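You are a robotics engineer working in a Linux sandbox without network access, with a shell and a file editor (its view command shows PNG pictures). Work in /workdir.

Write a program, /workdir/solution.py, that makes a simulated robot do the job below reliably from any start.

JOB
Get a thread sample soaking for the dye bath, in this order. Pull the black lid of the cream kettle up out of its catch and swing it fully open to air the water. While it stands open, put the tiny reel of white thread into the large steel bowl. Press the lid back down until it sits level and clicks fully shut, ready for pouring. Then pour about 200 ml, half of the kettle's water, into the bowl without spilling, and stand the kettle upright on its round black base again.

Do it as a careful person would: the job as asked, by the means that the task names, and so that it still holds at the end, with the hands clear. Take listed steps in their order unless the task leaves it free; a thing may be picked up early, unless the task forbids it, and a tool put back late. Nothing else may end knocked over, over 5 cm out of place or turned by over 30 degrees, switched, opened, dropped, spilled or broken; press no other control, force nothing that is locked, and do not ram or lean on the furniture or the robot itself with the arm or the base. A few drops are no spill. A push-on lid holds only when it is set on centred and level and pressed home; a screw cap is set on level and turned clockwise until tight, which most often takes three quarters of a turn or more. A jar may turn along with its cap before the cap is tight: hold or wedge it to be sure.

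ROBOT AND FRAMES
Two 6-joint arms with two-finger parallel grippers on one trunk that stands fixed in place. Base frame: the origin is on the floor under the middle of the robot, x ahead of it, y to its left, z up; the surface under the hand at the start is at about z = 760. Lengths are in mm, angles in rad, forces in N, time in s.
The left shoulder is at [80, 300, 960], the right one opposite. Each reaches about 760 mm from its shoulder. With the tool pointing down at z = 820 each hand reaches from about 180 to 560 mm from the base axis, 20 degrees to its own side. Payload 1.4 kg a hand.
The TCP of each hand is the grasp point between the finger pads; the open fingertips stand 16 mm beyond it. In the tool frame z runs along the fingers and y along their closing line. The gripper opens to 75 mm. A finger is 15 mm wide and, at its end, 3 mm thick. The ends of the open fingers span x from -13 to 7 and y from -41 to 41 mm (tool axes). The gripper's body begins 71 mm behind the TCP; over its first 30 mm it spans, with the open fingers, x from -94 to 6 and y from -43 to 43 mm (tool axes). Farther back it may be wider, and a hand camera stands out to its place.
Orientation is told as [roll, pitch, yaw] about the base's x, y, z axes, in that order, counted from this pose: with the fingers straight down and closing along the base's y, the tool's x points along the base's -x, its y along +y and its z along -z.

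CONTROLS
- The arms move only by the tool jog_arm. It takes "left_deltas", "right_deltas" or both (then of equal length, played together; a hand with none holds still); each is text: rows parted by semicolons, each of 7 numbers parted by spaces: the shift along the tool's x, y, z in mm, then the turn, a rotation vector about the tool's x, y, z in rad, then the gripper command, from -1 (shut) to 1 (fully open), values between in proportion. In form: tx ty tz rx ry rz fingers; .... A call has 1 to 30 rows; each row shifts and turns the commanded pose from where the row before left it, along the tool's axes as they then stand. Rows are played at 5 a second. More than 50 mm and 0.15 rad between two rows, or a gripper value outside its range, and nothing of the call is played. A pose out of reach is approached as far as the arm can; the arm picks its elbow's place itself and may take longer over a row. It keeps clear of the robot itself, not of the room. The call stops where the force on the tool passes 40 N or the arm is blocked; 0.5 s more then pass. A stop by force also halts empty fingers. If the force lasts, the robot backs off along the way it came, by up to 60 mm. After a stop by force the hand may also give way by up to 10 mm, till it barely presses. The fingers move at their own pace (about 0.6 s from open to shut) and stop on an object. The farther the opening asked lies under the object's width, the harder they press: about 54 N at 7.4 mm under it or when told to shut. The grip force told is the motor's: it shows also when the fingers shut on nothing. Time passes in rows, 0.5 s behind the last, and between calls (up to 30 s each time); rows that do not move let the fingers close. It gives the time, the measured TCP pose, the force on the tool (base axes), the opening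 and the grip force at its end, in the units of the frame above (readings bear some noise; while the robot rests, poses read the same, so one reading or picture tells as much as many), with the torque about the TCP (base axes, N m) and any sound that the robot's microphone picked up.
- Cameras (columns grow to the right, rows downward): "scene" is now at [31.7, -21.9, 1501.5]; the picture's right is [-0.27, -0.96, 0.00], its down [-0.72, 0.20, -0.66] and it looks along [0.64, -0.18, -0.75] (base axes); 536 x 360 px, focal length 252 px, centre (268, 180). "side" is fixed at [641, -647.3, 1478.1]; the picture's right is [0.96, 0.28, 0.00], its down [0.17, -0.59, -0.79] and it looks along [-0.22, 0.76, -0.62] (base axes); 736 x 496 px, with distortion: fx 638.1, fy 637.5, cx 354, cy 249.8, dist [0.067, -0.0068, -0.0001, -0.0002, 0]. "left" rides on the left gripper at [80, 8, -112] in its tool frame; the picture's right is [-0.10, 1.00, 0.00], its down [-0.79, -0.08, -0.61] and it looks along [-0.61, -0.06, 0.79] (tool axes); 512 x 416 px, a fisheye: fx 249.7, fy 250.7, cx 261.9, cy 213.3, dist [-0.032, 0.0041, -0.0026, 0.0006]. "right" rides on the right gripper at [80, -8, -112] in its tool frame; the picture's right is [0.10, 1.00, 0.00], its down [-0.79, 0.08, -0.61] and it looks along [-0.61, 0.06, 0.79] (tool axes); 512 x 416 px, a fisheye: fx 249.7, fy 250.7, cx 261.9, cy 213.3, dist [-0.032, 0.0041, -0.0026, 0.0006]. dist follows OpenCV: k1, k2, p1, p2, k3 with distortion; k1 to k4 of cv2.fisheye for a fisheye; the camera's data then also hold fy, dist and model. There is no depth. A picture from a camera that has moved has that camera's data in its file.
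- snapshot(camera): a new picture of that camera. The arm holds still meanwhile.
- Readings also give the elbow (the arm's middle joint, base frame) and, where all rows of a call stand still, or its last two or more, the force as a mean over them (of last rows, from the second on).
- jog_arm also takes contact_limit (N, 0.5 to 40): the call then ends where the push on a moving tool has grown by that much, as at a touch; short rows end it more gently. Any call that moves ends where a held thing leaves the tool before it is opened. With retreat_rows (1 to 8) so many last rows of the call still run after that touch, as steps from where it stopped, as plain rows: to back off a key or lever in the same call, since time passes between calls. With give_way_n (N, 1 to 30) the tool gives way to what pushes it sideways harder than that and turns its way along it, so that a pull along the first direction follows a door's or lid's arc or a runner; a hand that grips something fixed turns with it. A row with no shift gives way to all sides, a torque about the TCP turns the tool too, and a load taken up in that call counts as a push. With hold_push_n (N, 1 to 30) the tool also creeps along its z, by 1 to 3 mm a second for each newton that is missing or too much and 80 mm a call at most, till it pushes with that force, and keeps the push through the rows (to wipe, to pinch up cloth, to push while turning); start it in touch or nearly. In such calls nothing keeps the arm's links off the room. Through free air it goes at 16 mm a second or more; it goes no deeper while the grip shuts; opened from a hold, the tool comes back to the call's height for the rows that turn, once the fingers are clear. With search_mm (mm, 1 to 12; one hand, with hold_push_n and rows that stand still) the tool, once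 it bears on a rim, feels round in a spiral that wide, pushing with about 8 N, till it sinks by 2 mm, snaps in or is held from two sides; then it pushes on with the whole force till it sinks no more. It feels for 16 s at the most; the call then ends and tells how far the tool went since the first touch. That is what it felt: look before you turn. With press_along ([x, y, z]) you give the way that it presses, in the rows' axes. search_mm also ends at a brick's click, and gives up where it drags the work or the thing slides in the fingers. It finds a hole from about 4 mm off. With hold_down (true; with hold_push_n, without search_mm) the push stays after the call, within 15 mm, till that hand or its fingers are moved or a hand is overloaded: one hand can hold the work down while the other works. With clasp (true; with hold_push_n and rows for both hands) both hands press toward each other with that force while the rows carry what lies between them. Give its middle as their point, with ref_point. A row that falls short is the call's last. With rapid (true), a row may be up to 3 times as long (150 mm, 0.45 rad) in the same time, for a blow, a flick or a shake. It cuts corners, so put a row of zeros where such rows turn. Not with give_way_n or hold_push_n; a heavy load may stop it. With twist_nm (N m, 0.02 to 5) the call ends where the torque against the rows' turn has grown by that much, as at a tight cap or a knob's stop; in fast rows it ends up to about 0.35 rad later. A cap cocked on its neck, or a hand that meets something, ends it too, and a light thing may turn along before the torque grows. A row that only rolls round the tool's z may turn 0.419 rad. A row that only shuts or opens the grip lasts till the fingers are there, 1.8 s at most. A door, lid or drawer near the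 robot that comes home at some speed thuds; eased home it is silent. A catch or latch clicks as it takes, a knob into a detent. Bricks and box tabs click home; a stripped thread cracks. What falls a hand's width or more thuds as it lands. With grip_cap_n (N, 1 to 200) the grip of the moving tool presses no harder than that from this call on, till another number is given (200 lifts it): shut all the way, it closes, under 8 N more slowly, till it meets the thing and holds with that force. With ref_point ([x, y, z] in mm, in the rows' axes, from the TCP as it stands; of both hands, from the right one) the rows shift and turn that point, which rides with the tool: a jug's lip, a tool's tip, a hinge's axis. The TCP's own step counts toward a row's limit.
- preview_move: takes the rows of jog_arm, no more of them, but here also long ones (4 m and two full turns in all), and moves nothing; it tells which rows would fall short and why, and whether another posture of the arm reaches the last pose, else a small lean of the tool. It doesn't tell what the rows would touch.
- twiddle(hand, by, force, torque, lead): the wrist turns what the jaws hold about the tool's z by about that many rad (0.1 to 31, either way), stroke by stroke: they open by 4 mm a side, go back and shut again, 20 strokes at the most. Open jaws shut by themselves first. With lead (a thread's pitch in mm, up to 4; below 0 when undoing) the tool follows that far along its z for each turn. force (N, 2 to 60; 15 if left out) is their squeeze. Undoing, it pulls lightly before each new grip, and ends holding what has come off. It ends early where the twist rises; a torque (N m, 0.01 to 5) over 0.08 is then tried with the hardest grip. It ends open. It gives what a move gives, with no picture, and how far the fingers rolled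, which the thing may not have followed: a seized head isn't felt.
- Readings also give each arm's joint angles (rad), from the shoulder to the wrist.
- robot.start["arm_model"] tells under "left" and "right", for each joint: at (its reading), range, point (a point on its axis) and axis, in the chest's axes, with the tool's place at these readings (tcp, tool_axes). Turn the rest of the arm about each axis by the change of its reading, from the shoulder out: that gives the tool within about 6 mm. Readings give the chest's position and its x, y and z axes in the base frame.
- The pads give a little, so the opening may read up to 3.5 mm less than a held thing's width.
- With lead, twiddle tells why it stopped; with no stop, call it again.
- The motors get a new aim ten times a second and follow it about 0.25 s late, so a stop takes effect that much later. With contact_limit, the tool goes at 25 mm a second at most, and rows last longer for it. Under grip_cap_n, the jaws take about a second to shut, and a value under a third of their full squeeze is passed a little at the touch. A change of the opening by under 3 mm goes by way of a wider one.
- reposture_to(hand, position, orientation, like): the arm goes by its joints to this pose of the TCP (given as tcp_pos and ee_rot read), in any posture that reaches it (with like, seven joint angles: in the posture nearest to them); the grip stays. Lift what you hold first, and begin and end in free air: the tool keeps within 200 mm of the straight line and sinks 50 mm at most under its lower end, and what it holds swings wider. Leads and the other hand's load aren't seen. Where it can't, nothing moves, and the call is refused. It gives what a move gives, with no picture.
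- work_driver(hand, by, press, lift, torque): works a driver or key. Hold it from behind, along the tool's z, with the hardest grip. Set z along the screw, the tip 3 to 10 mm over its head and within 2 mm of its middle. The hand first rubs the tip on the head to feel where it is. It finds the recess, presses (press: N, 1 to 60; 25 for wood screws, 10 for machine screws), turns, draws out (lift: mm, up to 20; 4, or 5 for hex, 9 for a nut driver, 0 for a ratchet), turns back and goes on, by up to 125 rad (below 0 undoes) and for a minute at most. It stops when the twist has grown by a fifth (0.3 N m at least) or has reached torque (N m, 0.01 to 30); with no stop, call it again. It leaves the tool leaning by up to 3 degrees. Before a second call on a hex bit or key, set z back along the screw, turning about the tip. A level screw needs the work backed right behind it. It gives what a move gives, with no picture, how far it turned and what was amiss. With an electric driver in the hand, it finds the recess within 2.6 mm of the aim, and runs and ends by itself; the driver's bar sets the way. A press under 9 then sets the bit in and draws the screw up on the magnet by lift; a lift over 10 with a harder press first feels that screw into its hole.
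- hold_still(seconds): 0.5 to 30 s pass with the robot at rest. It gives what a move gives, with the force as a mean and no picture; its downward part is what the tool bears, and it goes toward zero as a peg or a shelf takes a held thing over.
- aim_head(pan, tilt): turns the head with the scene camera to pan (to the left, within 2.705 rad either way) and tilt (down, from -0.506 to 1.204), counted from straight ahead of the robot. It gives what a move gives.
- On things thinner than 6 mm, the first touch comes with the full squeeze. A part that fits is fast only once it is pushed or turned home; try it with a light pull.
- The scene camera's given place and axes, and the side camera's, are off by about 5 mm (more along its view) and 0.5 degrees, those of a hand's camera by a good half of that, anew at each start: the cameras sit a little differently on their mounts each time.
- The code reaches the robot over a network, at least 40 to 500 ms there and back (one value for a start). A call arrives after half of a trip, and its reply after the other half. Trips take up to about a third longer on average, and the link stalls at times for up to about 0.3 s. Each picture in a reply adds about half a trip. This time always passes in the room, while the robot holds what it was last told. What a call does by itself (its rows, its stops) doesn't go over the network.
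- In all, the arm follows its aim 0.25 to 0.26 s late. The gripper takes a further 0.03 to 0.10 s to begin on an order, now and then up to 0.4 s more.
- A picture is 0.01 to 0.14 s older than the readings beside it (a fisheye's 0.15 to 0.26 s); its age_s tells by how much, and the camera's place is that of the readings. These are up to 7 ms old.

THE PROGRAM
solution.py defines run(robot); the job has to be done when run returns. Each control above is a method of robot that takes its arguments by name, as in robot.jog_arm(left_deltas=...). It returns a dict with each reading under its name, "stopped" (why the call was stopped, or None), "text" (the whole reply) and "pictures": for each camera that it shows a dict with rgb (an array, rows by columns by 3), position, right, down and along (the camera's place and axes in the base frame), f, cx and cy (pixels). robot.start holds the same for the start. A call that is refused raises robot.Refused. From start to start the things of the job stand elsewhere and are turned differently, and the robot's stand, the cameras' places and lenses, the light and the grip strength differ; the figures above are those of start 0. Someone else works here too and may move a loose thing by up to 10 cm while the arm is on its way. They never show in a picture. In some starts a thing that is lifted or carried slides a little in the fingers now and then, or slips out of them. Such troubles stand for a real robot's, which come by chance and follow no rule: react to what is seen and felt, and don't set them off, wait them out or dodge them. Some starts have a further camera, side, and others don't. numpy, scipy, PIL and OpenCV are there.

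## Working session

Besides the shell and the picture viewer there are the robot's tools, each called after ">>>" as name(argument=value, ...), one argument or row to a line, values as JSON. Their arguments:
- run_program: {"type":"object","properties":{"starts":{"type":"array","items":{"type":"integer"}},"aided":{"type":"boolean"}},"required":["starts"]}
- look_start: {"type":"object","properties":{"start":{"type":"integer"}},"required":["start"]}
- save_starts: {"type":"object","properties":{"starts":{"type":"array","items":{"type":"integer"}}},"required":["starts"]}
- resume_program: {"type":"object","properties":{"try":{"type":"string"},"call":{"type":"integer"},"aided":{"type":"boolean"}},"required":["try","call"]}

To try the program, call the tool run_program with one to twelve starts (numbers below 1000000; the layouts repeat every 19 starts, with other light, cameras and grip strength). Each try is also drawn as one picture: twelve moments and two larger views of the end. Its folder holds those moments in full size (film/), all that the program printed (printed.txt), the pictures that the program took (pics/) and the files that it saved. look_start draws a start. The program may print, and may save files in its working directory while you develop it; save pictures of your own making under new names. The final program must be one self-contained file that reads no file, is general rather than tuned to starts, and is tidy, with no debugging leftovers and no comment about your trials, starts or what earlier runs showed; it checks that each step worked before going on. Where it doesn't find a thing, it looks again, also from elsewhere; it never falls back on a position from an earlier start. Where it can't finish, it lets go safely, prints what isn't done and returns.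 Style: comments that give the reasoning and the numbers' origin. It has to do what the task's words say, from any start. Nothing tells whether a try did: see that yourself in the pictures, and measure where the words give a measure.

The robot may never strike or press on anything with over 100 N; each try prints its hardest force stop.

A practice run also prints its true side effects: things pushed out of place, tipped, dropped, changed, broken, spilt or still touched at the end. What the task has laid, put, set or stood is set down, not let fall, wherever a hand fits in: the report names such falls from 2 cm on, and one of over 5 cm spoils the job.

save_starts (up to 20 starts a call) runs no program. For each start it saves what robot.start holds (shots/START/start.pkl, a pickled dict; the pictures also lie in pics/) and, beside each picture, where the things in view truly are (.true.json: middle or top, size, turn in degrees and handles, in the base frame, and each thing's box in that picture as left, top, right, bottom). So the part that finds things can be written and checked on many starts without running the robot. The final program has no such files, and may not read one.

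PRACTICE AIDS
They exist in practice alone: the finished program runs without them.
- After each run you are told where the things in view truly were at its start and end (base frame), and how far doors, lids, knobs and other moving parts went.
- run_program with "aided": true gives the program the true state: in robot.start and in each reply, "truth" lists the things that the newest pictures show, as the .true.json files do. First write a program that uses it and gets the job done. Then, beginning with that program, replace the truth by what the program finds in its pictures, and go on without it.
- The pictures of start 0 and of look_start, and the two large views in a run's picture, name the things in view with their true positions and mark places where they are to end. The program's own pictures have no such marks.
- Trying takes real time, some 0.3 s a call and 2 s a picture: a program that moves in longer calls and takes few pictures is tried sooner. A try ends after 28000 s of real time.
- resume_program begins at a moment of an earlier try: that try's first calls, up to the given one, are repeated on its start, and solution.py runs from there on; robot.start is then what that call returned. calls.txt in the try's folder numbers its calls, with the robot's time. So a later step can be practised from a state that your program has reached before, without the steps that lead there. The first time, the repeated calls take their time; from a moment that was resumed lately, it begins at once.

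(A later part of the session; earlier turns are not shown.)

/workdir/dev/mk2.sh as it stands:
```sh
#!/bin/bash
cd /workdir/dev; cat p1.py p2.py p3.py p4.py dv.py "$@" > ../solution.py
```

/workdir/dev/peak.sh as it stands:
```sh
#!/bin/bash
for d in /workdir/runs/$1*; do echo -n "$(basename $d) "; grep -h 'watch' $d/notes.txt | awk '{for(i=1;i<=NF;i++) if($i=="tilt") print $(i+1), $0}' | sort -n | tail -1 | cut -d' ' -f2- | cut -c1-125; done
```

```bash
cd /workdir/dev && cat p4.py
```

```text
# ------------------------------------------------------------------ where a hand can go

CAMERA = [[(x, y, z) for x, z in ((71, -119), (102, -123), (89, -105), (85, -136)) for y in (-4, 21)],
          [(x, y, z) for x in (-10, 80) for y in (0, 12) for z in (-116, -128)]]        # the left one and its stalk
HAND = np.vstack([fill(np.array(solid, float)) for solid in hand_solids(56) + CAMERA])


def clearance(tool, bowl, kettle):
    """The gap (below 0: the overlap) between the left hand, outside the bowl, and the bowl, the kettle,
    its own shoulder or the table."""
    points = tool(HAND)
    r, z = np.hypot(*(points - bowl.p)[:, :2].T), points[:, 2] - TABLE
    wall = np.interp(z, WALL[:, 1], WALL[:, 0]) + np.where(z > RIM_Z - 15, 8, 3)
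    beyond = np.array([r - wall, z - RIM_Z])
    to_bowl = np.hypot(*np.maximum(beyond, 0)) + np.minimum(beyond.max(0), 0)
    x, y, _ = kettle.inv()(points).T
    to_kettle = np.hypot(x, y) - np.interp(x, (0, 60), (120, 90))       # the switch stands out, behind
    to_shoulder = np.hypot(*(points - (60, 300, 0))[:, :2].T) - 50
    return min(to_bowl.min(), to_kettle.min(), to_shoulder.min(), z[HAND[:, 2] < -30].min())


def heading(arm, point):
    """The way in which an arm stretches out to a point."""
    way = point - (60, 300 if arm.side == 'left' else -300, 0)
    return np.arctan2(way[1], way[0])


def at_knob(kettle, lid, back):
    """The knob is gripped from the robot's side, about along the hinge, so that the wrist need only roll;
    the slight slant keeps its bend in range once it has rolled. The fingers' middle lies 2.5 mm off the TCP."""
    return kettle @ lid_pose(lid) @ Pose(KNOB, pointing(deg(25 + back / 20), deg(-97))) @ Pose((2.5, 0, -back))


def pouring(tilt, home, spot, yaw):
    """The kettle on its way from over `home` to where its lip is over `spot`. It is there at 50
    degrees, well before water runs, and so high that its flank passes 25 mm over the bowl's rim."""
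    part = min(tilt / deg(50), 1)
    height = np.interp(tilt, deg([0, 20, 30, 45, 60, 75, 90]), [146, 140, 128, 94, 60, 36, 25])
    lip = np.r_[(home(LIP) + part * (spot - home(LIP)))[:2], TABLE + RIM_Z + height]
    R = turn(UP * (home.yaw() + part * yaw)) @ turn((0, tilt, 0))
    return Pose(lip - R @ LIP, R)


def tilt_of(kettle):
    return np.arctan2(-kettle.R[2, 0], kettle.R[2, 2])


def low_edge(R):
    """The lowest point of the foot of a kettle that leans like this, in the kettle's frame."""
    return -kettle_radius(20) * unit(R[2] * (1, 1, 0))


def on_edge(R):
    """A leaning kettle, with the low edge of its foot where that would be if it stood upright."""
    return Pose((Pose(R=R).upright().R - R) @ low_edge(R), R)


# ------------------------------------------------------------------ the job

FULL, HALF = 12.6, 10.6                     # the kettle's weight with 400 and 200 ml, from the arm's sag
BALANCE = np.array([-16.0, 0.0, 65.0])      # the middle of that weight, likewise
GRASP = Pose(HANDLE, pointing(deg(15), deg(-90)))       # any flatter, and the camera would meet the table

# Tilted, 400 ml come to the lip at about 76 degrees. At 82.5 half is gone (it stands 18 mm high in the
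# bowl), and each further degree gives 24 ml. The watching camera reads such tilts 0.6 degrees too high.
FIRST_DROP, HALF_POURED = deg(76), deg(83.1)


class Job:
    def __init__(self, robot):
        self.robot = robot
        readings = dict(robot.start)
        self.left, self.right = Arm(robot, 'left', readings), Arm(robot, 'right', readings)
        self.kettle = self.bowl = None              # where they stand
        self.lid = 0.0                              # how far it is open
        self.sides = deg([35, 0, -35])              # from where to look for the reel, in turn
        self.reel_hold = self.reel_taken = None     # the held reel in the tool frame; where the hand took it
        self.post = self.level = None               # the watching hand's pose; the correction of its camera
        self.home = None                            # the kettle's pose on its base
        self.hold = self.free_lead = None           # the kettle in the tool frame; the arm's lead without it
        self.tilted = None                          # the kettle's pose for each tilt
        self.steepest = 0.0
        self.aloft = self.slipped = self.poured = False

    def hop(self, arm, tool, opening=None):
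        """From one pose to another, high enough to pass over the bowl's rim."""
        arm.fly(*[pose.shifted(UP * max(0, 970 - pose.p[2])) for pose in (arm.goal, tool)], tool, opening=opening)

    def park(self, arm):
        """Out to the side, where the arm hides nothing from the head."""
        aside = Pose((340, 450 if arm.side == 'left' else -450, 1030), pointing(deg(80), 0))
        if np.linalg.norm(arm.goal.p - aside.p) > 1:
            self.hop(arm, aside)

    def views(self):
        """Pictures of the table: from the head, turned three ways, and then from the left hand."""
        for pan, tilt in ((0.05, 0.9), (-0.3, 0.75), (0.35, 0.75)):
            self.robot.aim_head(pan=pan, tilt=tilt)
            yield View(self.robot.snapshot(camera='scene')['pictures']['scene'])
        self.left.fly(Pose((320, 150, 1080), pointing(deg(65), deg(-20))))
        view = self.left.look()
        self.park(self.left)
        yield view

    def survey(self):
        """Find the kettle and the bowl afresh, since they may have been moved; gives the picture."""
        for view in self.views():
            (kettle, one), (bowl, other) = locate_kettle(view), best(candidates(view, bowl_shape, TABLE))
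            note('survey', one, other, kettle, bowl)
            if min(one, other) > SURE_ANYWHERE:
                if kettle.lean() > deg(15):
                    raise Failed('the kettle does not stand upright')
                self.kettle = standing(*kettle(MIDDLE)[:2], SEAT, kettle.yaw())
                self.bowl = standing(*bowl(UP * RIM_Z)[:2], TABLE)
                return view
        raise Failed('the kettle or the bowl is not to be seen')

    def look_from(self, arm, tool, shape, thing, first=False, width=9, enough=SURE):
        """Look at a thing from near by. The hand lies up to 2 cm and 6 degrees from its readings, so
        the thing is placed anew in the readings' own terms, each time from nearer."""
        arm.fly(tool)
        arm.settle(4, 2)
        view = arm.look()
        shift, swing = (11, deg(4)) if first else (5, deg(2))
        thing, score = fit(view, shape, thing, doubt(thing, view.pivot, shift, swing, 5, 0.1), width)
        if score < enough:
            raise Failed('the thing is not where it was')
        return thing, view

    # ---- the lid

    def see_lid(self, kettle):
        """Measure how far the lid stands open, from half way along its swing, where both of its ends
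        are in view; gives the kettle as it is seen from there."""
        self.right.opening = 50
        kettle, view = self.look_from(self.right, at_knob(kettle, LID_OPEN / 2, 140), kettle_body, kettle, True)
        self.lid, score = locate_lid(view, kettle)
        note('lid', np.degrees(self.lid), score)
        if score < 0.35:
            raise Failed('the lid is not to be seen')
        return kettle

    def take_knob(self, kettle):
        arm = self.right
        for back in (120, 55, 20):
            tool = at_knob(kettle, self.lid, back)
            kettle, _ = self.look_from(arm, tool, kettle_shape(self.lid), kettle, back > 100)
        arm.move(at_knob(kettle, self.lid, 4), step=12)      # any deeper, and the fingertips would meet the lid
        arm.settle()
        arm.grip(17, 26)                            # the knob is 22 mm wide
        return kettle

    def swing_lid(self, kettle, end):
        hold = (kettle @ lid_pose(self.lid)).inv() @ self.right.goal
        self.right.move(*[kettle @ lid_pose(angle) @ hold for angle in np.linspace(self.lid, end, 25)[1:]])
        self.lid = np.clip(end, 0, LID_OPEN)

    def leave_knob(self, kettle):
        self.right.move(opening=50)
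        self.right.move(self.right.goal.back(100), step=15)
        self.see_lid(kettle)

    def open_lid(self):
        self.survey()
        kettle = self.see_lid(self.kettle)
        if self.lid < LID_OPEN - deg(6):
            kettle = self.take_knob(kettle)
            self.swing_lid(kettle, LID_OPEN + deg(4))       # the wrist trails by some 3 degrees
            self.leave_knob(kettle)
        if self.lid < LID_OPEN - deg(6):
            raise Failed('the lid is not fully open')

    def shut_lid(self):
        self.survey()
        arm, kettle = self.right, self.take_knob(self.see_lid(self.kettle))
        if self.lid < deg(15):                      # a lid that is down already is lifted, to hear it catch
            self.swing_lid(kettle, deg(25))
        arm.heard = ''
        self.swing_lid(kettle, deg(-1))
        for _ in range(12):                         # the arm is soft: each step presses about 1 N harder
            arm.move(arm.goal.shifted(-5 * UP))
            if 'click' in arm.heard:
                break
        note('click', 'click' in arm.heard, _)
        arm.move(arm.pose())
        self.leave_knob(kettle)
        if 'click' not in arm.heard or self.lid > deg(4):
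            raise Failed('the lid has not clicked shut')

    # ---- the reel

    def find_reel(self):
        """A white spot is the reel if it is still there, and has the reel's shape, when the left camera
        looks from near by: glare and things on the floor shift with the eye. Seen steeply the glare is
        as white as the reel, so the camera looks at a slant, and each time from another side."""
        arm = self.left
        for view in self.views():
            for place in white_spots(view, self.bowl, self.kettle, (340, 200), 310):
                self.sides = np.roll(self.sides, -1)
                posts = [(Pose(place, pointing(deg(55), way)).back(back), way) for back in (170, 230, 290)
                         for way in heading(arm, place) + np.r_[self.sides, deg([-65, 65])]]
                posts = [(post, way) for post, way in posts
                         if post.p[0] < 430 and clearance(post, self.bowl, self.kettle) > 20 and arm.reaches(post)]
                for post, way in posts[:1]:
                    self.hop(arm, post, 75)
                    near = arm.look()
                    spots = white_spots(near, self.bowl, self.kettle, place, 55)
                    reel, score = best(locate_reel(near, spot) for spot in spots)
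                    note('reel?', place, score, reel)
                    if score > SURE_ANYWHERE:
                        return reel, way
            self.park(arm)
        raise Failed('the reel is not to be seen')

    def reel_grasp(self, reel, ahead):
        """A way down to the reel, near the way `ahead`, that keeps the hand off the bowl and the kettle.
        Close by the bowl only a flat hand fits under the rim. A lying reel is gripped across or along its
        hole, and so high that the fingertips clear the table."""
        arm, axis = self.left, reel.R[:, 2]
        upright = abs(axis[2]) > 0.7
        first = 0 if upright else np.arctan2(axis[1], axis[0]) - ahead
        swings = (first + deg(np.arange(0, 360, 15 if upright else 90)) + np.pi) % (2 * np.pi) - np.pi
        choices = []
        for pitch in (80, 65, 50, 42, 35):
            for swing in swings:
                tool = Pose(reel.p + UP * (10 if upright else 5), pointing(deg(pitch), ahead + swing))
                gap = min(clearance(tool.back(back), self.bowl, self.kettle) for back in (0, 40, 80, 130))
                awkward = abs(pitch - 65) / 10 + 3 * abs(swing) + 8 * abs(tool.R[:, 1] @ axis)
                choices.append((min(gap, 25) - awkward, tool))      # 25 mm cover the error of the readings
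        for _, tool in sorted(choices, key=lambda choice: -choice[0]):
            if arm.reaches(tool) and arm.reaches(tool.back(140)):
                return tool
        raise Failed('the reel is out of reach')

    def take_reel(self, reel, ahead):
        arm, tool = self.left, self.reel_grasp(reel, ahead)
        offset = tool.p - reel.p
        self.hop(arm, tool.back(140), 50 + 22 * abs(tool.R[:, 1] @ reel.R[:, 2]))
        for back in (140, 55):
            before, post = reel, Pose(reel.p + offset, tool.R).back(back)
            reel, _ = self.look_from(arm, post, reel_shape, reel, width=5)
        if np.linalg.norm(reel.p - before.p) > 18:      # a nearer look corrects the last one by 10 mm at most
            raise Failed('the reel is being moved')
        arm.move(Pose(reel.p + offset, tool.R), step=12)
        arm.settle()
        arm.grip(20, 46)                            # 25 mm over the thread, 43 mm long
        self.reel_hold, self.reel_taken = arm.goal.inv() @ reel, arm.goal
        room = min(clearance(arm.goal.shifted(UP * mm), self.bowl, self.kettle) for mm in (30, 60, 90, 120))
        arm.move(arm.goal.shifted(UP * 80) if room > 25 else arm.goal.back(80), step=10)    # the bowl's rim overhangs

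    def into_bowl(self, bowl):
        """The tool's pose that sets the held reel on the bowl's floor, and the way up from there. The
        gripper only fits that deep when it is rolled so that its body and its camera lie across the
        arm, and the reel goes a little beyond and beside the floor's middle. At the very end of the arm's
        reach the hand comes in flat, and the rim stops it a finger's width short of the floor."""
        arm, hold = self.left, self.reel_hold
        ahead = bowl @ standing(0, 0, 0, heading(arm, bowl.p) - bowl.yaw())
        tips = [(x, y, 16) for x in (-13, 7) for y in (-16, 16)]
        lowest = np.vstack([hold(arc(REEL_R, -REEL_HALF)), hold(arc(REEL_R, REEL_HALF)), tips]) - hold.p
        over = ahead.R @ (-40, 0, 130)
        for pitch in range(72, 43, -2):
            R = pointing(deg(pitch), 0) @ turn(UP * deg(100))
            beyond, above = np.interp(pitch, (50, 60, 72), (50, 40, 28)), np.interp(pitch, (46, 56), (14, 1))
            spot = np.r_[beyond, 27, FLOOR_Z + above - (lowest @ R[2]).min()]
            down = ahead @ Pose(spot - R @ hold.p, R)
            if all(arm.reaches(down.shifted(over * part), 0.45 if pitch > 56 else 0.2) for part in (0, 1.4)):
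                note('place pitch', pitch)
                return down, over
        raise Failed('the bowl is out of reach')

    def over_bowl(self, opening):
        """Bring the left hand over the bowl; gives the bowl as it is seen from there, and the picture."""
        down, over = self.into_bowl(self.bowl)
        self.hop(self.left, down.shifted(over * 1.4), opening)
        return self.look_from(self.left, self.left.goal, bowl_shape, self.bowl, True, enough=0.5)

    def lower_reel(self):
        arm, bowl = self.left, self.over_bowl(0)[0]
        down, over = self.into_bowl(bowl)
        down, over = self.into_bowl(self.look_from(arm, down.shifted(over), bowl_shape, bowl, enough=0.4)[0])
< truncated 49 characters >5)
        arm.settle(2, 2)
        arm.move(down, step=6)
        note('down', arm)
        if not arm.holds() or np.linalg.norm(arm.error()[:3]) > 15:
            raise Failed('the reel has not come down on the floor of the bowl')
        arm.move(opening=arm.read('opening') + 18)
        arm.move(down.shifted(over), step=15)

    def put_reel(self):
        self.survey()
        if not self.left.holds():
            if self.reel_hold and floor_taken(*self.over_bowl(50)):      # it has left the fingers: where to?
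                return
            self.park(self.left)
            self.take_reel(*self.find_reel())
        self.lower_reel()
        if not floor_taken(*self.over_bowl(50)):
            raise Failed('the reel is not to be seen in the bowl')

    # ---- the pour

    def post_watcher(self):
        """Stand the left hand's camera where it sees the kettle from the side all the way. Its pictures
        are levelled once, while the kettle is still on its base: by the known heights of kettle and bowl."""
        if self.level is None:
            place = np.r_[self.bowl.p[:2] + (-240, 10), 1025]
            way = 0.55 * self.kettle.p + 0.45 * self.bowl.p - place
            self.post = Pose(place, pointing(deg(19), np.arctan2(way[1], way[0]) + deg(5)))
        self.left.opening = 75
        kettle, view = self.look_from(self.left, self.post, kettle_shape(0), self.kettle, True)
        bowl = (self.level.inv() if self.level else kettle @ self.kettle.inv()) @ self.bowl
        bowl, score = fit(view, bowl_shape, bowl, doubt(bowl, kettle(MIDDLE), 3, deg(1.5), 6), 9)
        if score < SURE:
            raise Failed('the bowl is not where it was')
        if self.level is None:
            rim, span = bowl(UP * RIM_Z), bowl(UP * RIM_Z) - kettle(MIDDLE)
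            up = unit(kettle.R[:, 2] + bowl.R[:, 2])
            up = unit(up + span * (TABLE + RIM_Z - SEAT - MIDDLE[2] - up @ span) / (span @ span))
            level = Pose(self.bowl(UP * RIM_Z), turn(np.cross(up, UP))) @ Pose(-rim)
            if max((level @ thing).lean() for thing in (kettle, bowl)) > deg(2):
                raise Failed('the kettle and the bowl do not stand level')
            self.level, self.home = level, (level @ kettle).upright(MIDDLE)
        self.kettle, self.bowl = self.level @ kettle, standing(*(self.level @ bowl)(UP * RIM_Z)[:2], TABLE)
        note('levelled', score, self.kettle, (self.level @ bowl))

    def watch(self, sure=True):
        """Where the held kettle truly is, and with that how it now hangs in the hand. It creeps by up to
        12 mm and 4 degrees between two looks; more is a slip, which is looked at again once it is over.
        On the way back (not `sure`) neither that nor a bad picture must stop it."""
        arm = self.right
        for _ in range(3):
            if not arm.holds():
                raise Failed('the kettle has slipped out of the fingers')
            view, guess = self.left.look(self.level), arm.pose() @ self.hold
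            kettle, score = locate_held(view, guess, arm.pose())
            note('watch', score, kettle, np.degrees(tilt_of(kettle)), arm)
            if score < SURE:
                kettle = guess
            self.hold = arm.pose().inv() @ kettle
            self.steepest = max(self.steepest, tilt_of(kettle))
            jump = np.linalg.norm(kettle(MIDDLE) - guess(MIDDLE)) > 20 or angle_between(kettle, guess) > deg(8)
            self.slipped |= jump or angle_between(kettle @ GRASP, arm.pose()) > deg(15)
            note('hold', self.hold.inv().p, np.degrees(angle_between(kettle @ GRASP, arm.pose())), self.slipped)
            if score > SURE and not jump:
                break
            arm.wait(1)
            arm.goal = arm.pose()                   # a load that has shifted teaches nothing about the lead
        if sure and (self.slipped or score < SURE):
            raise Failed('the kettle has slid in the fingers' if self.slipped else 'the kettle is not to be seen')
        return kettle, view

    def hanging(self, aside=deg(50)):
        """How a kettle that has slipped is to come down. It may hang like a pendulum, which no turn of the
        wrist will right. So the hand keeps its level, and turns only to bring the spout within `aside` of
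        its way. The lean is towards the bowl, so the kettle is drawn back till its flank clears the rim."""
        if not self.slipped:
            return Pose()
        twist = Pose(R=GRASP.R @ self.hold.R)
        leaning = on_edge(turn(UP * np.clip(-twist.yaw() - aside, 0, deg(55))) @ twist.R)
        for away in range(0, 91, 10):               # its low edge must still meet the base
            pose = leaning.shifted((-away, 0, 0))
            x, y, z = (self.home @ pose).inv()(self.bowl(arc(RIM, RIM_Z))).T
            if np.maximum(np.hypot(x, y) - kettle_radius(z), z - LIP[2]).min() > 15:
                break
        return pose

    def carry(self, kettle, sure=True):
        arm, self.aloft = self.right, True
        arm.weight = np.interp(self.steepest, (FIRST_DROP, HALF_POURED), (FULL, HALF))
        arm.balance = self.hold(BALANCE)
        arm.learn(0.7)
        try:
            arm.travel(kettle @ self.hanging() @ self.hold.inv())
        except (FellShort, self.robot.Refused):
            if sure:                                # on the way back the next pose may still be reached
                raise
            note('skipped')
            arm.goal = arm.pose()
        return self.watch(sure)

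    def follow(self, view, shape, thing):
        """A thing on the table in the watcher's picture: about where it was, or else moved, or None."""
        for slide, enough in ((4, 0.5), (50, 0.6)):
            found, score = fit(view, shape, thing, doubt(thing, view.pivot, 1, 0.003, slide), 7)
            if score > enough:
                return Pose(np.r_[found.p[:2], thing.p[2]], thing.R)
        note('not followed', score)
        return None

    def take_kettle(self):
        """Grip the upright of the handle from the side, one finger inside it: so the pads bear the
        kettle's leverage flat on, and the pour is a roll of the wrist."""
        arm, kettle = self.right, self.kettle
        arm.opening = 55
        for back in (120, 45):
            kettle, _ = self.look_from(arm, kettle @ GRASP.back(back), kettle_shape(0), kettle, back > 100)
        arm.move(kettle @ GRASP.back(-10), step=10)
        arm.settle()
        arm.grip(17, 26)                            # the handle is 22 mm thick
        self.hold, self.free_lead, self.slipped = arm.goal.inv() @ self.kettle, arm.lead.copy(), False
        arm.move()
        self.watch()

    def lift_kettle(self):
        start = (self.right.pose() @ self.hold).upright(MIDDLE)
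        for height in (0, 30, 60):
            kettle, _ = self.carry(start.shifted(UP * height))
        if kettle.p[2] < start.p[2] + 30:
            raise Failed('the kettle has not come off its base')

    def plan_pour(self, bowl):
        """The way to tilt: the lip 60 mm inside the rim, drawn round towards the robot as far as needed.
        For a bowl at the very end of the arm's reach 45 mm must do, with a straighter elbow."""
        arm = self.right
        choices = itertools.product(((60, 0.45), (45, 0.25)), deg([15, 35, 55, 70]), deg([0, 10, -10, 20]))
        for (inside, bend), around, yaw in choices:
            spot = standing(*bowl.p, self.home.yaw() + yaw - around)((inside - RIM, 0, 0))
            way = (pouring(deg(tilt), self.home, spot, yaw) @ self.hold.inv() for tilt in (85, 68, 50))
            if all(arm.reaches(tool, bend) and arm.reaches(arm.braced(tool), bend) for tool in way):
                note('plan', bend, np.degrees(around), np.degrees(yaw))
                return lambda tilt: pouring(tilt, self.home, spot, yaw)
        raise Failed('the bowl is out of reach of the kettle')

    def pour(self):
        """How much runs out depends on the tilt alone, so the tilt is crept up to, by the camera."""
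        self.tilted = self.plan_pour(self.bowl)
        creep = np.arange(FIRST_DROP - deg(1.5), HALF_POURED, deg(1.5))     # small steps make a thin stream
        for tilt in np.r_[deg([12, 25, 38, 50, 60, 68, 72]), creep, [HALF_POURED] * 8]:
            kettle, view = self.carry(self.tilted(tilt))
            bowl = self.follow(view, bowl_shape, self.bowl)
            if bowl is None:
                raise Failed('the bowl is gone')
            if np.linalg.norm(bowl.p - self.bowl.p) > 10:
                note('MOVED', self.bowl, bowl)
                self.bowl, self.tilted = bowl, self.plan_pour(bowl)
                self.carry(self.tilted(tilt))
            if self.steepest > HALF_POURED - deg(0.3):
                self.right.wait(8)                  # till the stream has thinned out to drops
                self.poured = True
                self.watch(False)
                return
        raise Failed('the kettle does not tilt far enough')

    def seated(self, kettle):
        """In the dish of its base the kettle has 5 mm of play; on the dish's rim it leans by 4 degrees."""
        off = kettle.minus(self.home)
        note('off', off[:3], np.degrees(off[3:]))
        return np.linalg.norm(off[:2]) < 7 and abs(off[2]) < 3.5 and np.linalg.norm(off[3:5]) < deg(2.2)

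    def roll_upright(self):
        """Right a slipped kettle about its low edge, which bears half of it, and towards the end slide it
        into the dish. Gives the hand's pose that turns it far enough to get at the handle again."""
        arm, leaning = self.right, self.hanging()
        upright = leaning.upright().R
        lean, away = leaning.minus(Pose(R=upright))[3:], leaning.p - on_edge(leaning.R).p
        note('roll', np.degrees(lean), away, np.degrees(leaning.yaw()))
        arm.weight, arm.balance = arm.weight / 2, np.zeros(3)
        for leans, stays in ((0.75, 1), (0.5, 1), (0.25, 0.7), (0.1, 0.3), (0, 0)):
            kettle = self.home @ on_edge(turn(leans * lean) @ upright).shifted(stays * away)
            arm.travel(Pose((kettle @ self.hold.inv()).p, arm.goal.R))
            DEV(self)
        self.hold = arm.goal.inv() @ kettle
        return self.home @ self.hanging(deg(25)) @ self.hold.inv()

    def lower_kettle(self):
        """Into the middle of the base, which shows from under the lifted kettle; then hand the weight over."""
        arm = self.right
        self.carry(self.home.shifted(UP * 60), False)
        if not self.slipped:                        # else each further move lets it sag more
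            _, view = self.carry(self.home.shifted(UP * 90), False)
            base = self.follow(view, base_shape, self.home.shifted(UP * (TABLE - SEAT)))
            self.home = base.shifted(UP * (SEAT - TABLE)) if base else self.home
        for height in (50, 30, 18, 18, 9, 1, -3):
            kettle, _ = self.carry(self.home.shifted(UP * height), False)
            if kettle(low_edge(kettle.R))[2] < SEAT + 1:
                break
        arm.lead = self.free_lead.copy()
        rest = self.roll_upright() if self.slipped else arm.pose()
        arm.weight = 0.0
        arm.travel(rest)

    def stand_kettle(self):
        """Right the kettle the way it came, and set it down until it sits. If it has slipped it need only
        stand: it is then let go and taken anew."""
        for tilt in deg([76, 66, 54, 40, 25, 12]):
            if self.tilted and tilt < tilt_of(self.right.pose() @ GRASP.inv()) - deg(2):
                self.carry(self.tilted(tilt), False)
        for _ in range(3):
            self.lower_kettle()
            kettle, _ = self.watch(False)
            self.aloft = kettle.lean() > deg(12) or kettle.p[2] > SEAT + 18
            if self.seated(kettle) or self.slipped and not self.aloft:
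                break
        if self.aloft:
            raise Failed('the kettle does not come to stand')

    def pour_water(self):
        self.survey()
        self.post_watcher()
        if not (self.poured and self.seated(self.kettle)):
            self.take_kettle()
            self.lift_kettle()
            if not self.poured:
                self.pour()
            self.stand_kettle()
            self.withdraw(self.right)
            view = self.left.look(self.level)
            kettle, score = fit(view, kettle_shape(0), self.home, doubt(self.home, self.home.p, 4, deg(2), 4, 0.1), 9)
            if score < SURE or not self.seated(kettle):
                raise Failed('the kettle does not sit on its base')

    # ---- all of it

    def withdraw(self, arm):
        """Let go, unless it is the reel, draw back along the fingers and park."""
        if arm.opening == 0 and not (arm is self.left and arm.holds()):
            arm.move(arm.pose(), opening=50)
        if arm.goal.p[2] < 1020 or arm.goal.p[0] > 420:
            arm.move(arm.goal.back(next((mm for mm in (110, 60) if arm.reaches(arm.goal.back(mm))), 0)), step=15)
        self.park(arm)

    def clear_hands(self):
        """After a step, done or not: the kettle down and both hands out of the way."""
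        if self.aloft and self.right.holds():
            self.stand_kettle()
        self.aloft, self.right.weight = False, 0.0
        self.withdraw(self.right)
        self.withdraw(self.left)

    def give_back_reel(self):
        """A reel that cannot be put into the bowl is set down where it was taken."""
        if self.left.holds():
            self.hop(self.left, self.reel_taken.back(80), 0)
            self.left.move(self.reel_taken, step=10)
            self.left.move(opening=self.left.read('opening') + 18)

    def works(self, name, step):
        try:
            step()
        except (Failed, self.robot.Refused) as trouble:
            print(f'{name}: {trouble}')
            note('TROUBLE', name, trouble)
            return False
        return True

    def attempt(self, name, step):
        """A step is begun afresh, with a new look at everything, until it has worked."""
        for _ in range(6):
            done = self.works(name, step)
            if not any(self.works('clear the hands', self.clear_hands) for _ in range(3)):
                return False
            if done:
                return True
        return False

    def begin(self):
        """The hands start low over the table, in front of the things: back and up first."""
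        for arm in (self.right, self.left):
            arm.fly(arm.goal.shifted((-40, 0, 130)))
            self.park(arm)

    def run(self):
        self.works('raise the hands', self.begin)
        steps = [('open the lid', self.open_lid), ('put the reel into the bowl', self.put_reel),
                 ('shut the lid', self.shut_lid), ('pour and stand the kettle back', self.pour_water)]
        while steps and self.attempt(*steps[0]):
            steps.pop(0)
        if steps:
            self.attempt('set the reel down', self.give_back_reel)
        print('not done: ' + ', '.join(name for name, _ in steps) if steps else 'done')
```

```bash
cd /workdir/dev && cat p0.py p5.py; cat go.py; ./mk2.sh go.py; wc -l ../solution.py
```

```text
"""Air the kettle, put the reel of thread into the bowl, shut the lid, pour half of the water onto the
reel, and stand the kettle on its base again.

The things are found by fitting the edges of their shapes to the pictures. The head's camera tells
roughly where they are; a hand then looks again as it comes near, which cancels the error of its own
readings. The right hand works the lid and carries the kettle. The left one moves the reel, and then
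watches the pour from the side. Every step ends with a check, and is begun afresh if that fails.

Lengths are in mm, angles in rad, forces in N.
"""


def run(robot):
    Job(robot).run()

def run(robot):
    SPY[0] = robot = Spy(robot)
    try:
        job = Job(robot)
        job.run()
        if job.poured and WATER:
            job.over_bowl(75); job.park(job.left)
    finally:
        dump()
WATER = False
1327 ../solution.py
```

>>> run_program(
  starts=[306486,1003,11707,102104],
  aided=true,
)

```text
start 306486: the program ran to its end; ended at 347 s after 238 calls; force stops 0; side effects: none; picture: runs/046_start306486/film.png
truly, at the start (base frame, mm): kettle lid middle [611.0, -143.0, 975.0], turned to -0.0 degrees (shut 0.0, open 82.0); thread spool middle [399.0, 265.0, 781.0], turned -158.0 degrees; dye bowl middle [640.0, 106.0, 822.0], turned 4.0 degrees; kettle middle [610.0, -171.0, 874.0], turned -90.0 degrees; kettle switch middle [513.0, -195.0, 798.0], turned to 0.0 degrees (shut 0.0, open 14.0); kettle plug middle [590.0, -380.0, 781.0], turned -90.0 degrees; kettle base cord middle [619.0, -268.0, 769.0]; kettle base middle [610.0, -140.0, 771.0], turned -90.0 degrees; ball winder core middle [790.0, -180.0, 807.0], turned -90.0 degrees; ball winder crank middle [710.0, -620.0, 823.0], turned to 0.0 degrees (shut 0.0, open 360.0)
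truly, at the end (base frame, mm): kettle lid middle [612.0, -141.0, 975.0], turned to -0.0 degrees (shut 0.0, open 82.0); thread spool middle [672.0, 111.0, 778.0], turned 124.0 degrees; dye bowl middle [640.0, 106.0, 822.0], turned 4.0 degrees; kettle middle [612.0, -169.0, 874.0], turned -89.0 degrees; kettle plug middle [590.0, -380.0, 781.0], turned -90.0 degrees; kettle switch middle [515.0, -195.0, 798.0], turned to 0.0 degrees (shut 0.0, open 14.0); kettle base cord middle [619.0, -268.0, 769.0]
truly, parts that move: kettle lid turns from 0 (shut) to 82 (open) degrees: -0 at the start, -0 to 82 on the way, -0 at the end; kettle switch turns from 0 (shut) to 14 (open) degrees: 0 at the start, 0 to 0 on the way, 0 at the end; ball winder crank turns from 0 (shut) to 360 (open) degrees: 0 at the start, 0 to 0 on the way, 0 at the end; ball winder chuck turns from 0 (shut) to 360 (open) degrees: 0 at the start, 0 to 0 on the way, 0 at the end
pour and stand the kettle back: the kettle has slid in the fingers
done

start 1003: the program ran to its end; ended at 369 s after 234 calls; force stops 0; side effects: none; picture: runs/046_start1003/film.png
truly, at the start (base frame, mm): kettle lid middle [561.0, -93.0, 975.0], turned to -0.0 degrees (shut 0.0, open 82.0); thread spool middle [342.0, 359.0, 781.0], turned -43.0 degrees; dye bowl middle [561.0, 171.0, 822.0], turned -100.0 degrees; kettle middle [560.0, -121.0, 874.0], turned -90.0 degrees; kettle plug middle [540.0, -330.0, 781.0], turned -90.0 degrees; kettle switch middle [463.0, -145.0, 798.0], turned to 0.0 degrees (shut 0.0, open 14.0); kettle base cord middle [569.0, -218.0, 769.0]; kettle base middle [560.0, -90.0, 771.0], turned -90.0 degrees; ball winder crank middle [660.0, -570.0,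 823.0], turned to 0.0 degrees (shut 0.0, open 360.0); ball winder core middle [740.0, -130.0, 807.0], turned -90.0 degrees; ball winder core middle [800.0, -210.0, 807.0], turned -90.0 degrees
truly, at the end (base frame, mm): kettle lid middle [561.0, -92.0, 975.0], turned to -0.0 degrees (shut 0.0, open 82.0); thread spool middle [592.0, 172.0, 778.0], turned 121.0 degrees; dye bowl middle [561.0, 171.0, 822.0], turned -100.0 degrees; kettle middle [561.0, -120.0, 874.0], turned -89.0 degrees; kettle plug middle [540.0, -330.0, 781.0], turned -90.0 degrees; ball winder crank middle [660.0, -570.0, 823.0], turned to 0.0 degrees (shut 0.0, open 360.0); kettle switch middle [465.0, -145.0, 798.0], turned to 0.0 degrees (shut 0.0, open 14.0); kettle base cord middle [569.0, -218.0, 769.0]
truly, parts that move: kettle lid turns from 0 (shut) to 82 (open) degrees: -0 at the start, -0 to 82 on the way, -0 at the end; kettle switch turns from 0 (shut) to 14 (open) degrees: 0 at the start, 0 to 0 on the way, 0 at the end; ball winder crank turns from 0 (shut) to 360 (open) degrees: 0 at the start, 0 to 0 on the way, 0 at the end; ball winder chuck turns from 0 (shut) to 360 (open) degrees: 0 at the start, 0 to 0 on the way, 0 at the end; spool winder run key slides from 0 (shut) to 2 (open) mm: -0 at the start, -0 to -0 on the way, -0 at the end
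pour and stand the kettle back: the kettle has slid in the fingers
done

start 11707: the program ran to its end; ended at 268 s after 182 calls; force stops 0; side effects: none; picture: runs/046_start11707/film.png
truly, at the start (base frame, mm): kettle lid middle [611.0, -143.0, 975.0], turned to -0.0 degrees (shut 0.0, open 82.0); thread spool middle [394.0, 193.0, 781.0], turned 99.0 degrees; dye bowl middle [654.0, 111.0, 822.0], turned -171.0 degrees; kettle middle [610.0, -171.0, 874.0], turned -90.0 degrees; kettle switch middle [513.0, -195.0, 798.0], turned to 0.0 degrees (shut 0.0, open 14.0); kettle plug middle [590.0, -380.0, 781.0], turned -90.0 degrees; kettle base cord middle [619.0, -268.0, 769.0]; kettle base middle [610.0, -140.0, 771.0], turned -90.0 degrees; ball winder core middle [790.0, -180.0, 807.0], turned -90.0 degrees
truly, at the end (base frame, mm): kettle lid middle [614.0, -144.0, 975.0], turned to -0.0 degrees (shut 0.0, open 82.0); thread spool middle [689.0, 99.0, 778.0], turned -65.0 degrees; dye bowl middle [654.0, 111.0, 822.0], turned -171.0 degrees; kettle middle [614.0, -172.0, 874.0], turned -88.0 degrees; kettle plug middle [590.0, -380.0, 781.0], turned -90.0 degrees; kettle switch middle [518.0, -199.0, 798.0], turned to 0.0 degrees (shut 0.0, open 14.0); kettle base cord middle [619.0, -268.0, 769.0]
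truly, parts that move: kettle lid turns from 0 (shut) to 82 (open) degrees: -0 at the start, -0 to 82 on the way, -0 at the end; kettle switch turns from 0 (shut) to 14 (open) degrees: 0 at the start, 0 to 0 on the way, 0 at the end; ball winder crank turns from 0 (shut) to 360 (open) degrees: 0 at the start, 0 to 0 on the way, 0 at the end; ball winder chuck turns from 0 (shut) to 360 (open) degrees: 0 at the start, 0 to 0 on the way, 0 at the end
done

start 102104: the program ran to its end; ended at 251 s after 174 calls; force stops 0; side effects: none; picture: runs/046_start102104/film.png
truly, at the start (base frame, mm): kettle lid middle [511.0, -143.0, 975.0], turned to -0.0 degrees (shut 0.0, open 82.0); thread spool middle [352.0, 285.0, 781.0], turned -145.0 degrees; dye bowl middle [520.0, 107.0, 822.0], turned -84.0 degrees; kettle middle [510.0, -171.0, 874.0], turned -90.0 degrees; kettle switch middle [413.0, -195.0, 798.0], turned to 0.0 degrees (shut 0.0, open 14.0); kettle plug middle [490.0, -380.0, 781.0], turned -90.0 degrees; kettle base cord middle [519.0, -268.0, 769.0]; kettle base middle [510.0, -140.0, 771.0], turned -90.0 degrees; ball winder core middle [690.0, -180.0, 807.0], turned -90.0 degrees; ball winder core middle [750.0, -260.0, 807.0], turned -90.0 degrees; taut yarn hank middle [626.0, 600.0, 813.0], turned -90.0 degrees; ball winder crank middle [610.0, -620.0, 823.0], turned to 0.0 degrees (shut 0.0, open 360.0); ball winder chuck middle [760.0, -548.0, 811.0], turned to 0.0 degrees (shut 0.0, open 360.0); empty spool middle [750.0, -40.0, 811.0], turned -90.0 degrees
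truly, at the end (base frame, mm): kettle lid middle [509.0, -144.0, 975.0], turned to -0.0 degrees (shut 0.0, open 82.0); thread spool middle [559.0, 126.0, 788.0], turned 138.0 degrees; dye bowl middle [520.0, 107.0, 822.0], turned -84.0 degrees; kettle middle [509.0, -172.0, 874.0], turned -89.0 degrees; kettle plug middle [490.0, -380.0, 781.0], turned -90.0 degrees; kettle switch middle [413.0, -197.0, 798.0], turned to 0.0 degrees (shut 0.0, open 14.0); kettle base cord middle [519.0, -268.0, 769.0]; ball winder crank middle [610.0, -620.0, 823.0], turned to 0.0 degrees (shut 0.0, open 360.0); taut yarn hank middle [626.0, 600.0, 813.0], turned -90.0 degrees; kettle base middle [510.0, -140.0, 771.0], turned -90.0 degrees
truly, parts that move: kettle lid turns from 0 (shut) to 82 (open) degrees: -0 at the start, -0 to 82 on the way, -0 at the end; kettle switch turns from 0 (shut) to 14 (open) degrees: 0 at the start, 0 to 0 on the way, 0 at the end; ball winder crank turns from 0 (shut) to 360 (open) degrees: 0 at the start, 0 to 0 on the way, 0 at the end; ball winder chuck turns from 0 (shut) to 360 (open) degrees: 0 at the start, 0 to 0 on the way, 0 at the end
done
```

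```bash
cd /workdir/dev; for s in 306486 1003; do echo == $s; grep -E 'roll|TROUBLE|hold|off |skipped' ../runs/046_start$s/notes.txt | cut -c1-170 | head -48; done; ./peak.sh 046
```

```text
== 306486
#104 t=182 hold [-126.3  -11.1   90.4] 2.21 False
#106 t=184 hold [-124.5  -13.4   93.8] 1.79 False
#108 t=186 hold [-125.5  -13.8   96.6] 1.71 False
#110 t=187 hold [-121.9  -15.3  105.7] 22.48 True
#112 t=190 hold [-127.7    4.4  146.8] 33.59 True
#114 t=194 hold [-127.3    5.2  146.9] 33.63 True
#114 t=194 TROUBLE pour and stand the kettle back the kettle has slid in the fingers
#116 t=196 hold [-133.4    2.1  153.9] 43.45 True
#118 t=198 hold [-134.1    2.8  150.5] 70.71 True
#120 t=201 hold [-134.2    2.6  150. ] 71.51 True
#122 t=203 hold [-137.7    1.4  146.3] 86.25 True
#124 t=206 hold [-138.    -0.8  146.4] 87.07 True
#126 t=208 hold [-139.5   -3.5  146.8] 93.18 True
#128 t=210 hold [-139.5   -4.2  146.9] 93.29 True
#130 t=212 hold [-139.    -1.7  148.2] 93.68 True
#132 t=213 hold [-138.8   -2.3  148.6] 93.38 True
#134 t=215 hold [-139.2   -3.   147.8] 93.39 True
#134 t=215 roll [46.2 29.  -0. ] [-20.   0.   0.] -50.00
#136 t=217    rolled <[ 628.5 -147.6  823.9] [ 8.9 40.3 43.8]> [640.0, 106.0, 822.0] [right [ 634.9 -169.9 1024.3] err [-3.1 -0.7  5. ] [-0.6 -0.4  0.4] lag [ 8.9  0.  70
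#138 t=219    rolled <[ 620.2 -154.4  809.6] [ 5.6 27.  42.5]> [640.0, 106.0, 822.0] [right [ 589.6 -200.5 1004.3] err [-5.7 -2.5  2.1] [-0.5  0.3 -0.1] lag [ 8.9 -2.1 60
#140 t=220    rolled <[ 615.4 -158.   794. ] [ 2.6 14.2 41.8]> [640.0, 106.0, 822.0] [right [ 549.8 -224.9  974.1] err [-8.2 -0.6 -3.5] [-0.8  1.6 -0.1] lag [ 9.1 -0.7 48
#142 t=221    rolled <[ 614.2 -158.2  786.6] [ 0.8  8.2 41.9]> [640.0, 106.0, 822.0] [right [ 531.4 -232.8  956.2] err [-11.5   0.8 -12.5] [-0.8  3.5  0.1] lag [ 7.2  0.4
#144 t=222    rolled <[ 613.2 -158.2  782.1] [-1.2  4.8 41.4]> [640.0, 106.0, 822.0] [right [ 519.5 -235.1  944.7] err [-12.2   0.7 -20.9] [-0.3  4.8  0.2] lag [ 7.4  0.2
#146 t=224 hold [-137.3    1.7  148.2] 76.98 True
#146 t=224 off [-1.6  0.4  0.4] [ -0.7   0.2 -22.7]
#165 t=261 hold [-126.7   -7.3   90.3] 2.32 False
#167 t=263 hold [-125.5   -9.6   93.8] 2.31 False
#169 t=265 hold [-125.5   -9.6   97.6] 2.71 False
#171 t=267 hold [-126.2  -11.5   98.1] 2.40 False
#173 t=269 hold [-128.5  -12.7   96.9] 1.60 False
#175 t=270 hold [-128.8  -12.2   96.6] 1.27 False
#177 t=273 hold [-133.   -10.8   93.8] 2.03 False
#179 t=275 hold [-132.   -14.1   96.1] 0.91 False
#181 t=277 hold [-131.5  -14.7   96.2] 0.89 False
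#183 t=279 hold [-131.7  -14.9   95.2] 1.24 False
#185 t=281 hold [-131.2  -13.6   95.9] 1.48 False
#187 t=283 hold [-131.8  -13.1   95. ] 1.50 False
#189 t=285 hold [-130.6  -13.1   95.8] 1.79 False
#191 t=288 hold [-131.1  -12.7   95.5] 1.69 False
#193 t=290 hold [-130.6  -13.6   95.4] 1.86 False
#195 t=292 hold [-130.6  -13.4   94.8] 2.06 False
#197 t=294 hold [-130.4  -13.1   95.3] 2.18 False
#199 t=296 hold [-130.3  -11.9   96.5] 2.42 False
#201 t=306 hold [-131.   -13.2   94.3] 2.03 False
#203 t=308 hold [-132.7  -13.8   93.3] 1.67 False
#205 t=310 hold [-132.5  -15.    94.3] 1.59 False
#207 t=312 hold [-133.6  -15.2   96.2] 1.16 False
#209 t=314 hold [-130.3  -15.4   98.6] 1.17 False
== 1003
#108 t=200 hold [-129.   -13.6   78.9] 6.02 False
#110 t=202 hold [-127.2  -15.6   83.8] 5.18 False
#112 t=204 hold [-127.6  -15.3   84.8] 5.14 False
#114 t=206 hold [-121.   -17.9  107.9] 18.19 True
#116 t=210 hold [-123.7  -21.4  108.5] 21.12 True
#118 t=213 hold [-124.   -21.6  107.4] 20.93 True
#118 t=213 TROUBLE pour and stand the kettle back the kettle has slid in the fingers
#120 t=215 hold [-123.5  -20.9  109.8] 20.95 True
#122 t=217 hold [-123.8  -20.3  109.6] 21.07 True
#124 t=219 hold [-121.7  -20.   108.1] 21.04 True
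#126 t=222 hold [-120.7  -19.8  107.8] 21.37 True
#128 t=224 hold [-121.1  -20.9  107.5] 21.31 True
#130 t=226 hold [-121.7  -20.9  107. ] 21.08 True
#132 t=228 hold [-121.3  -20.9  106.8] 21.27 True
#132 t=228 roll [12.1 -4.9 -0. ] [0. 0. 0.] -16.87
#134 t=230    rolled <[564.6 -94.8 789.3] [11.1 -0.2 73.7]> [561.0, 171.0, 822.0] [right [ 566.9 -221.5  889.6] err [-4.   3.7 -0.5] [ 2.7  0.3 -1. ] lag [17.6  5.8 58.2]
#136 t=232    rolled <[564.6 -94.6 787.9] [ 9.8 -0.2 72.9]> [561.0, 171.0, 822.0] [right [ 562.7 -218.9  888.3] err [-5.7  3.4 -0.9] [ 2.7  0.8 -1. ] lag [15.9  5.7 57. ]
#138 t=233    rolled <[564.5 -93.5 786.3] [ 8.6 -0.5 71.8]> [561.0, 171.0, 822.0] [right [ 557.7 -217.   886.8] err [-6.5  3.9 -1.6] [ 2.8  1.2 -0.8] lag [15.1  6.3 55.6]
#140 t=235    rolled <[564.9 -93.1 785.3] [ 7.6 -0.6 71.1]> [561.0, 171.0, 822.0] [right [ 554.8 -216.2  885.4] err [-7.1  4.4 -1.6] [ 2.8  1.3 -0.8] lag [14.6  7.  55.1]
#142 t=236    rolled <[564.4 -92.1 784.7] [ 7.1 -0.8 70.9]> [561.0, 171.0, 822.0] [right [ 552.6 -214.7  884.7] err [-7.1  3.8 -1.9] [ 2.8  1.4 -0.9] lag [14.5  6.4 54.4]
#144 t=238 hold [-121.1  -16.    99.9] 19.87 True
#144 t=238 off [ 5.1 -2.7  4.3] [  1.7   2.5 -18.3]
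#161 t=272 hold [-130.1  -13.4   79.1] 6.06 False
#163 t=274 hold [-128.3  -14.8   82.7] 4.85 False
#165 t=276 hold [-128.3  -14.6   83.7] 4.81 False
#167 t=278 hold [-129.   -15.6   84. ] 4.85 False
#169 t=281 hold [-129.4  -16.2   84. ] 5.09 False
#171 t=283 hold [-128.1  -16.6   83.7] 5.00 False
#173 t=286 hold [-129.2  -21.5   86. ] 5.46 False
#175 t=288 hold [-127.   -21.1   88.9] 6.16 False
#177 t=290 hold [-125.8  -23.3   91.4] 7.51 False
#179 t=293 hold [-126.6  -22.6   92.1] 7.58 False
#181 t=296 hold [-126.4  -22.1   92.6] 7.68 False
#183 t=298 hold [-126.   -21.9   93.3] 8.09 False
#185 t=300 hold [-126.4  -22.5   93.5] 8.16 False
#187 t=303 hold [-126.5  -22.6   92.7] 7.92 False
#189 t=305 hold [-126.1  -22.9   92.8] 8.15 False
#191 t=308 hold [-126.   -22.5   93.1] 8.13 False
#193 t=310 hold [-126.2  -22.3   93.5] 8.18 False
#195 t=312 hold [-125.5  -22.6   94.2] 8.47 False
#197 t=322 hold [-125.8  -22.5   94.3] 8.39 False
#199 t=324 hold [-127.5  -24.    90.9] 7.99 False
#201 t=327 hold [-127.   -23.5   91.1] 7.82 False
#203 t=329 hold [-127.4  -22.8   90.3] 7.45 False
#205 t=331 hold [-126.4  -25.5   93.4] 7.81 False
#207 t=333 hold [-126.8  -25.6   94.3] 7.85 False
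#209 t=335 hold [-127.3  -25.7   92.6] 7.70 False
#211 t=337 hold [-128.   -23.9   94.1] 7.68 False
046_start1003 #195 t=312 watch 0.72 true [ 545.2 -100.4  970.3] tilt 82.36 lean -0.7 | fit-true [0.7 0.1 0.5] [-0.5  0.4 -0.2] | err [-0.7 
046_start102104 #139 t=214 watch 0.71 true [ 506.4 -161.8  967.5] tilt 82.51 lean -0.1 | fit-true [-14.5  -7.6  -0. ] [-0.6  0.7 -0.6] | err 
046_start11707 #143 t=218 watch 0.71 true [ 648.3 -159.9  965.4] tilt 82.65 lean 0.0 | fit-true [-9.7 11.8  1.2] [-0.5  0.4 -1.5] | err [-1.
046_start306486 #199 t=296 watch 0.70 true [ 628.2 -164.9  968.8] tilt 82.67 lean -0.3 | fit-true [-2.9 -0.5  0.1] [-0.3  0.6 -0.7] | err [ 0
```

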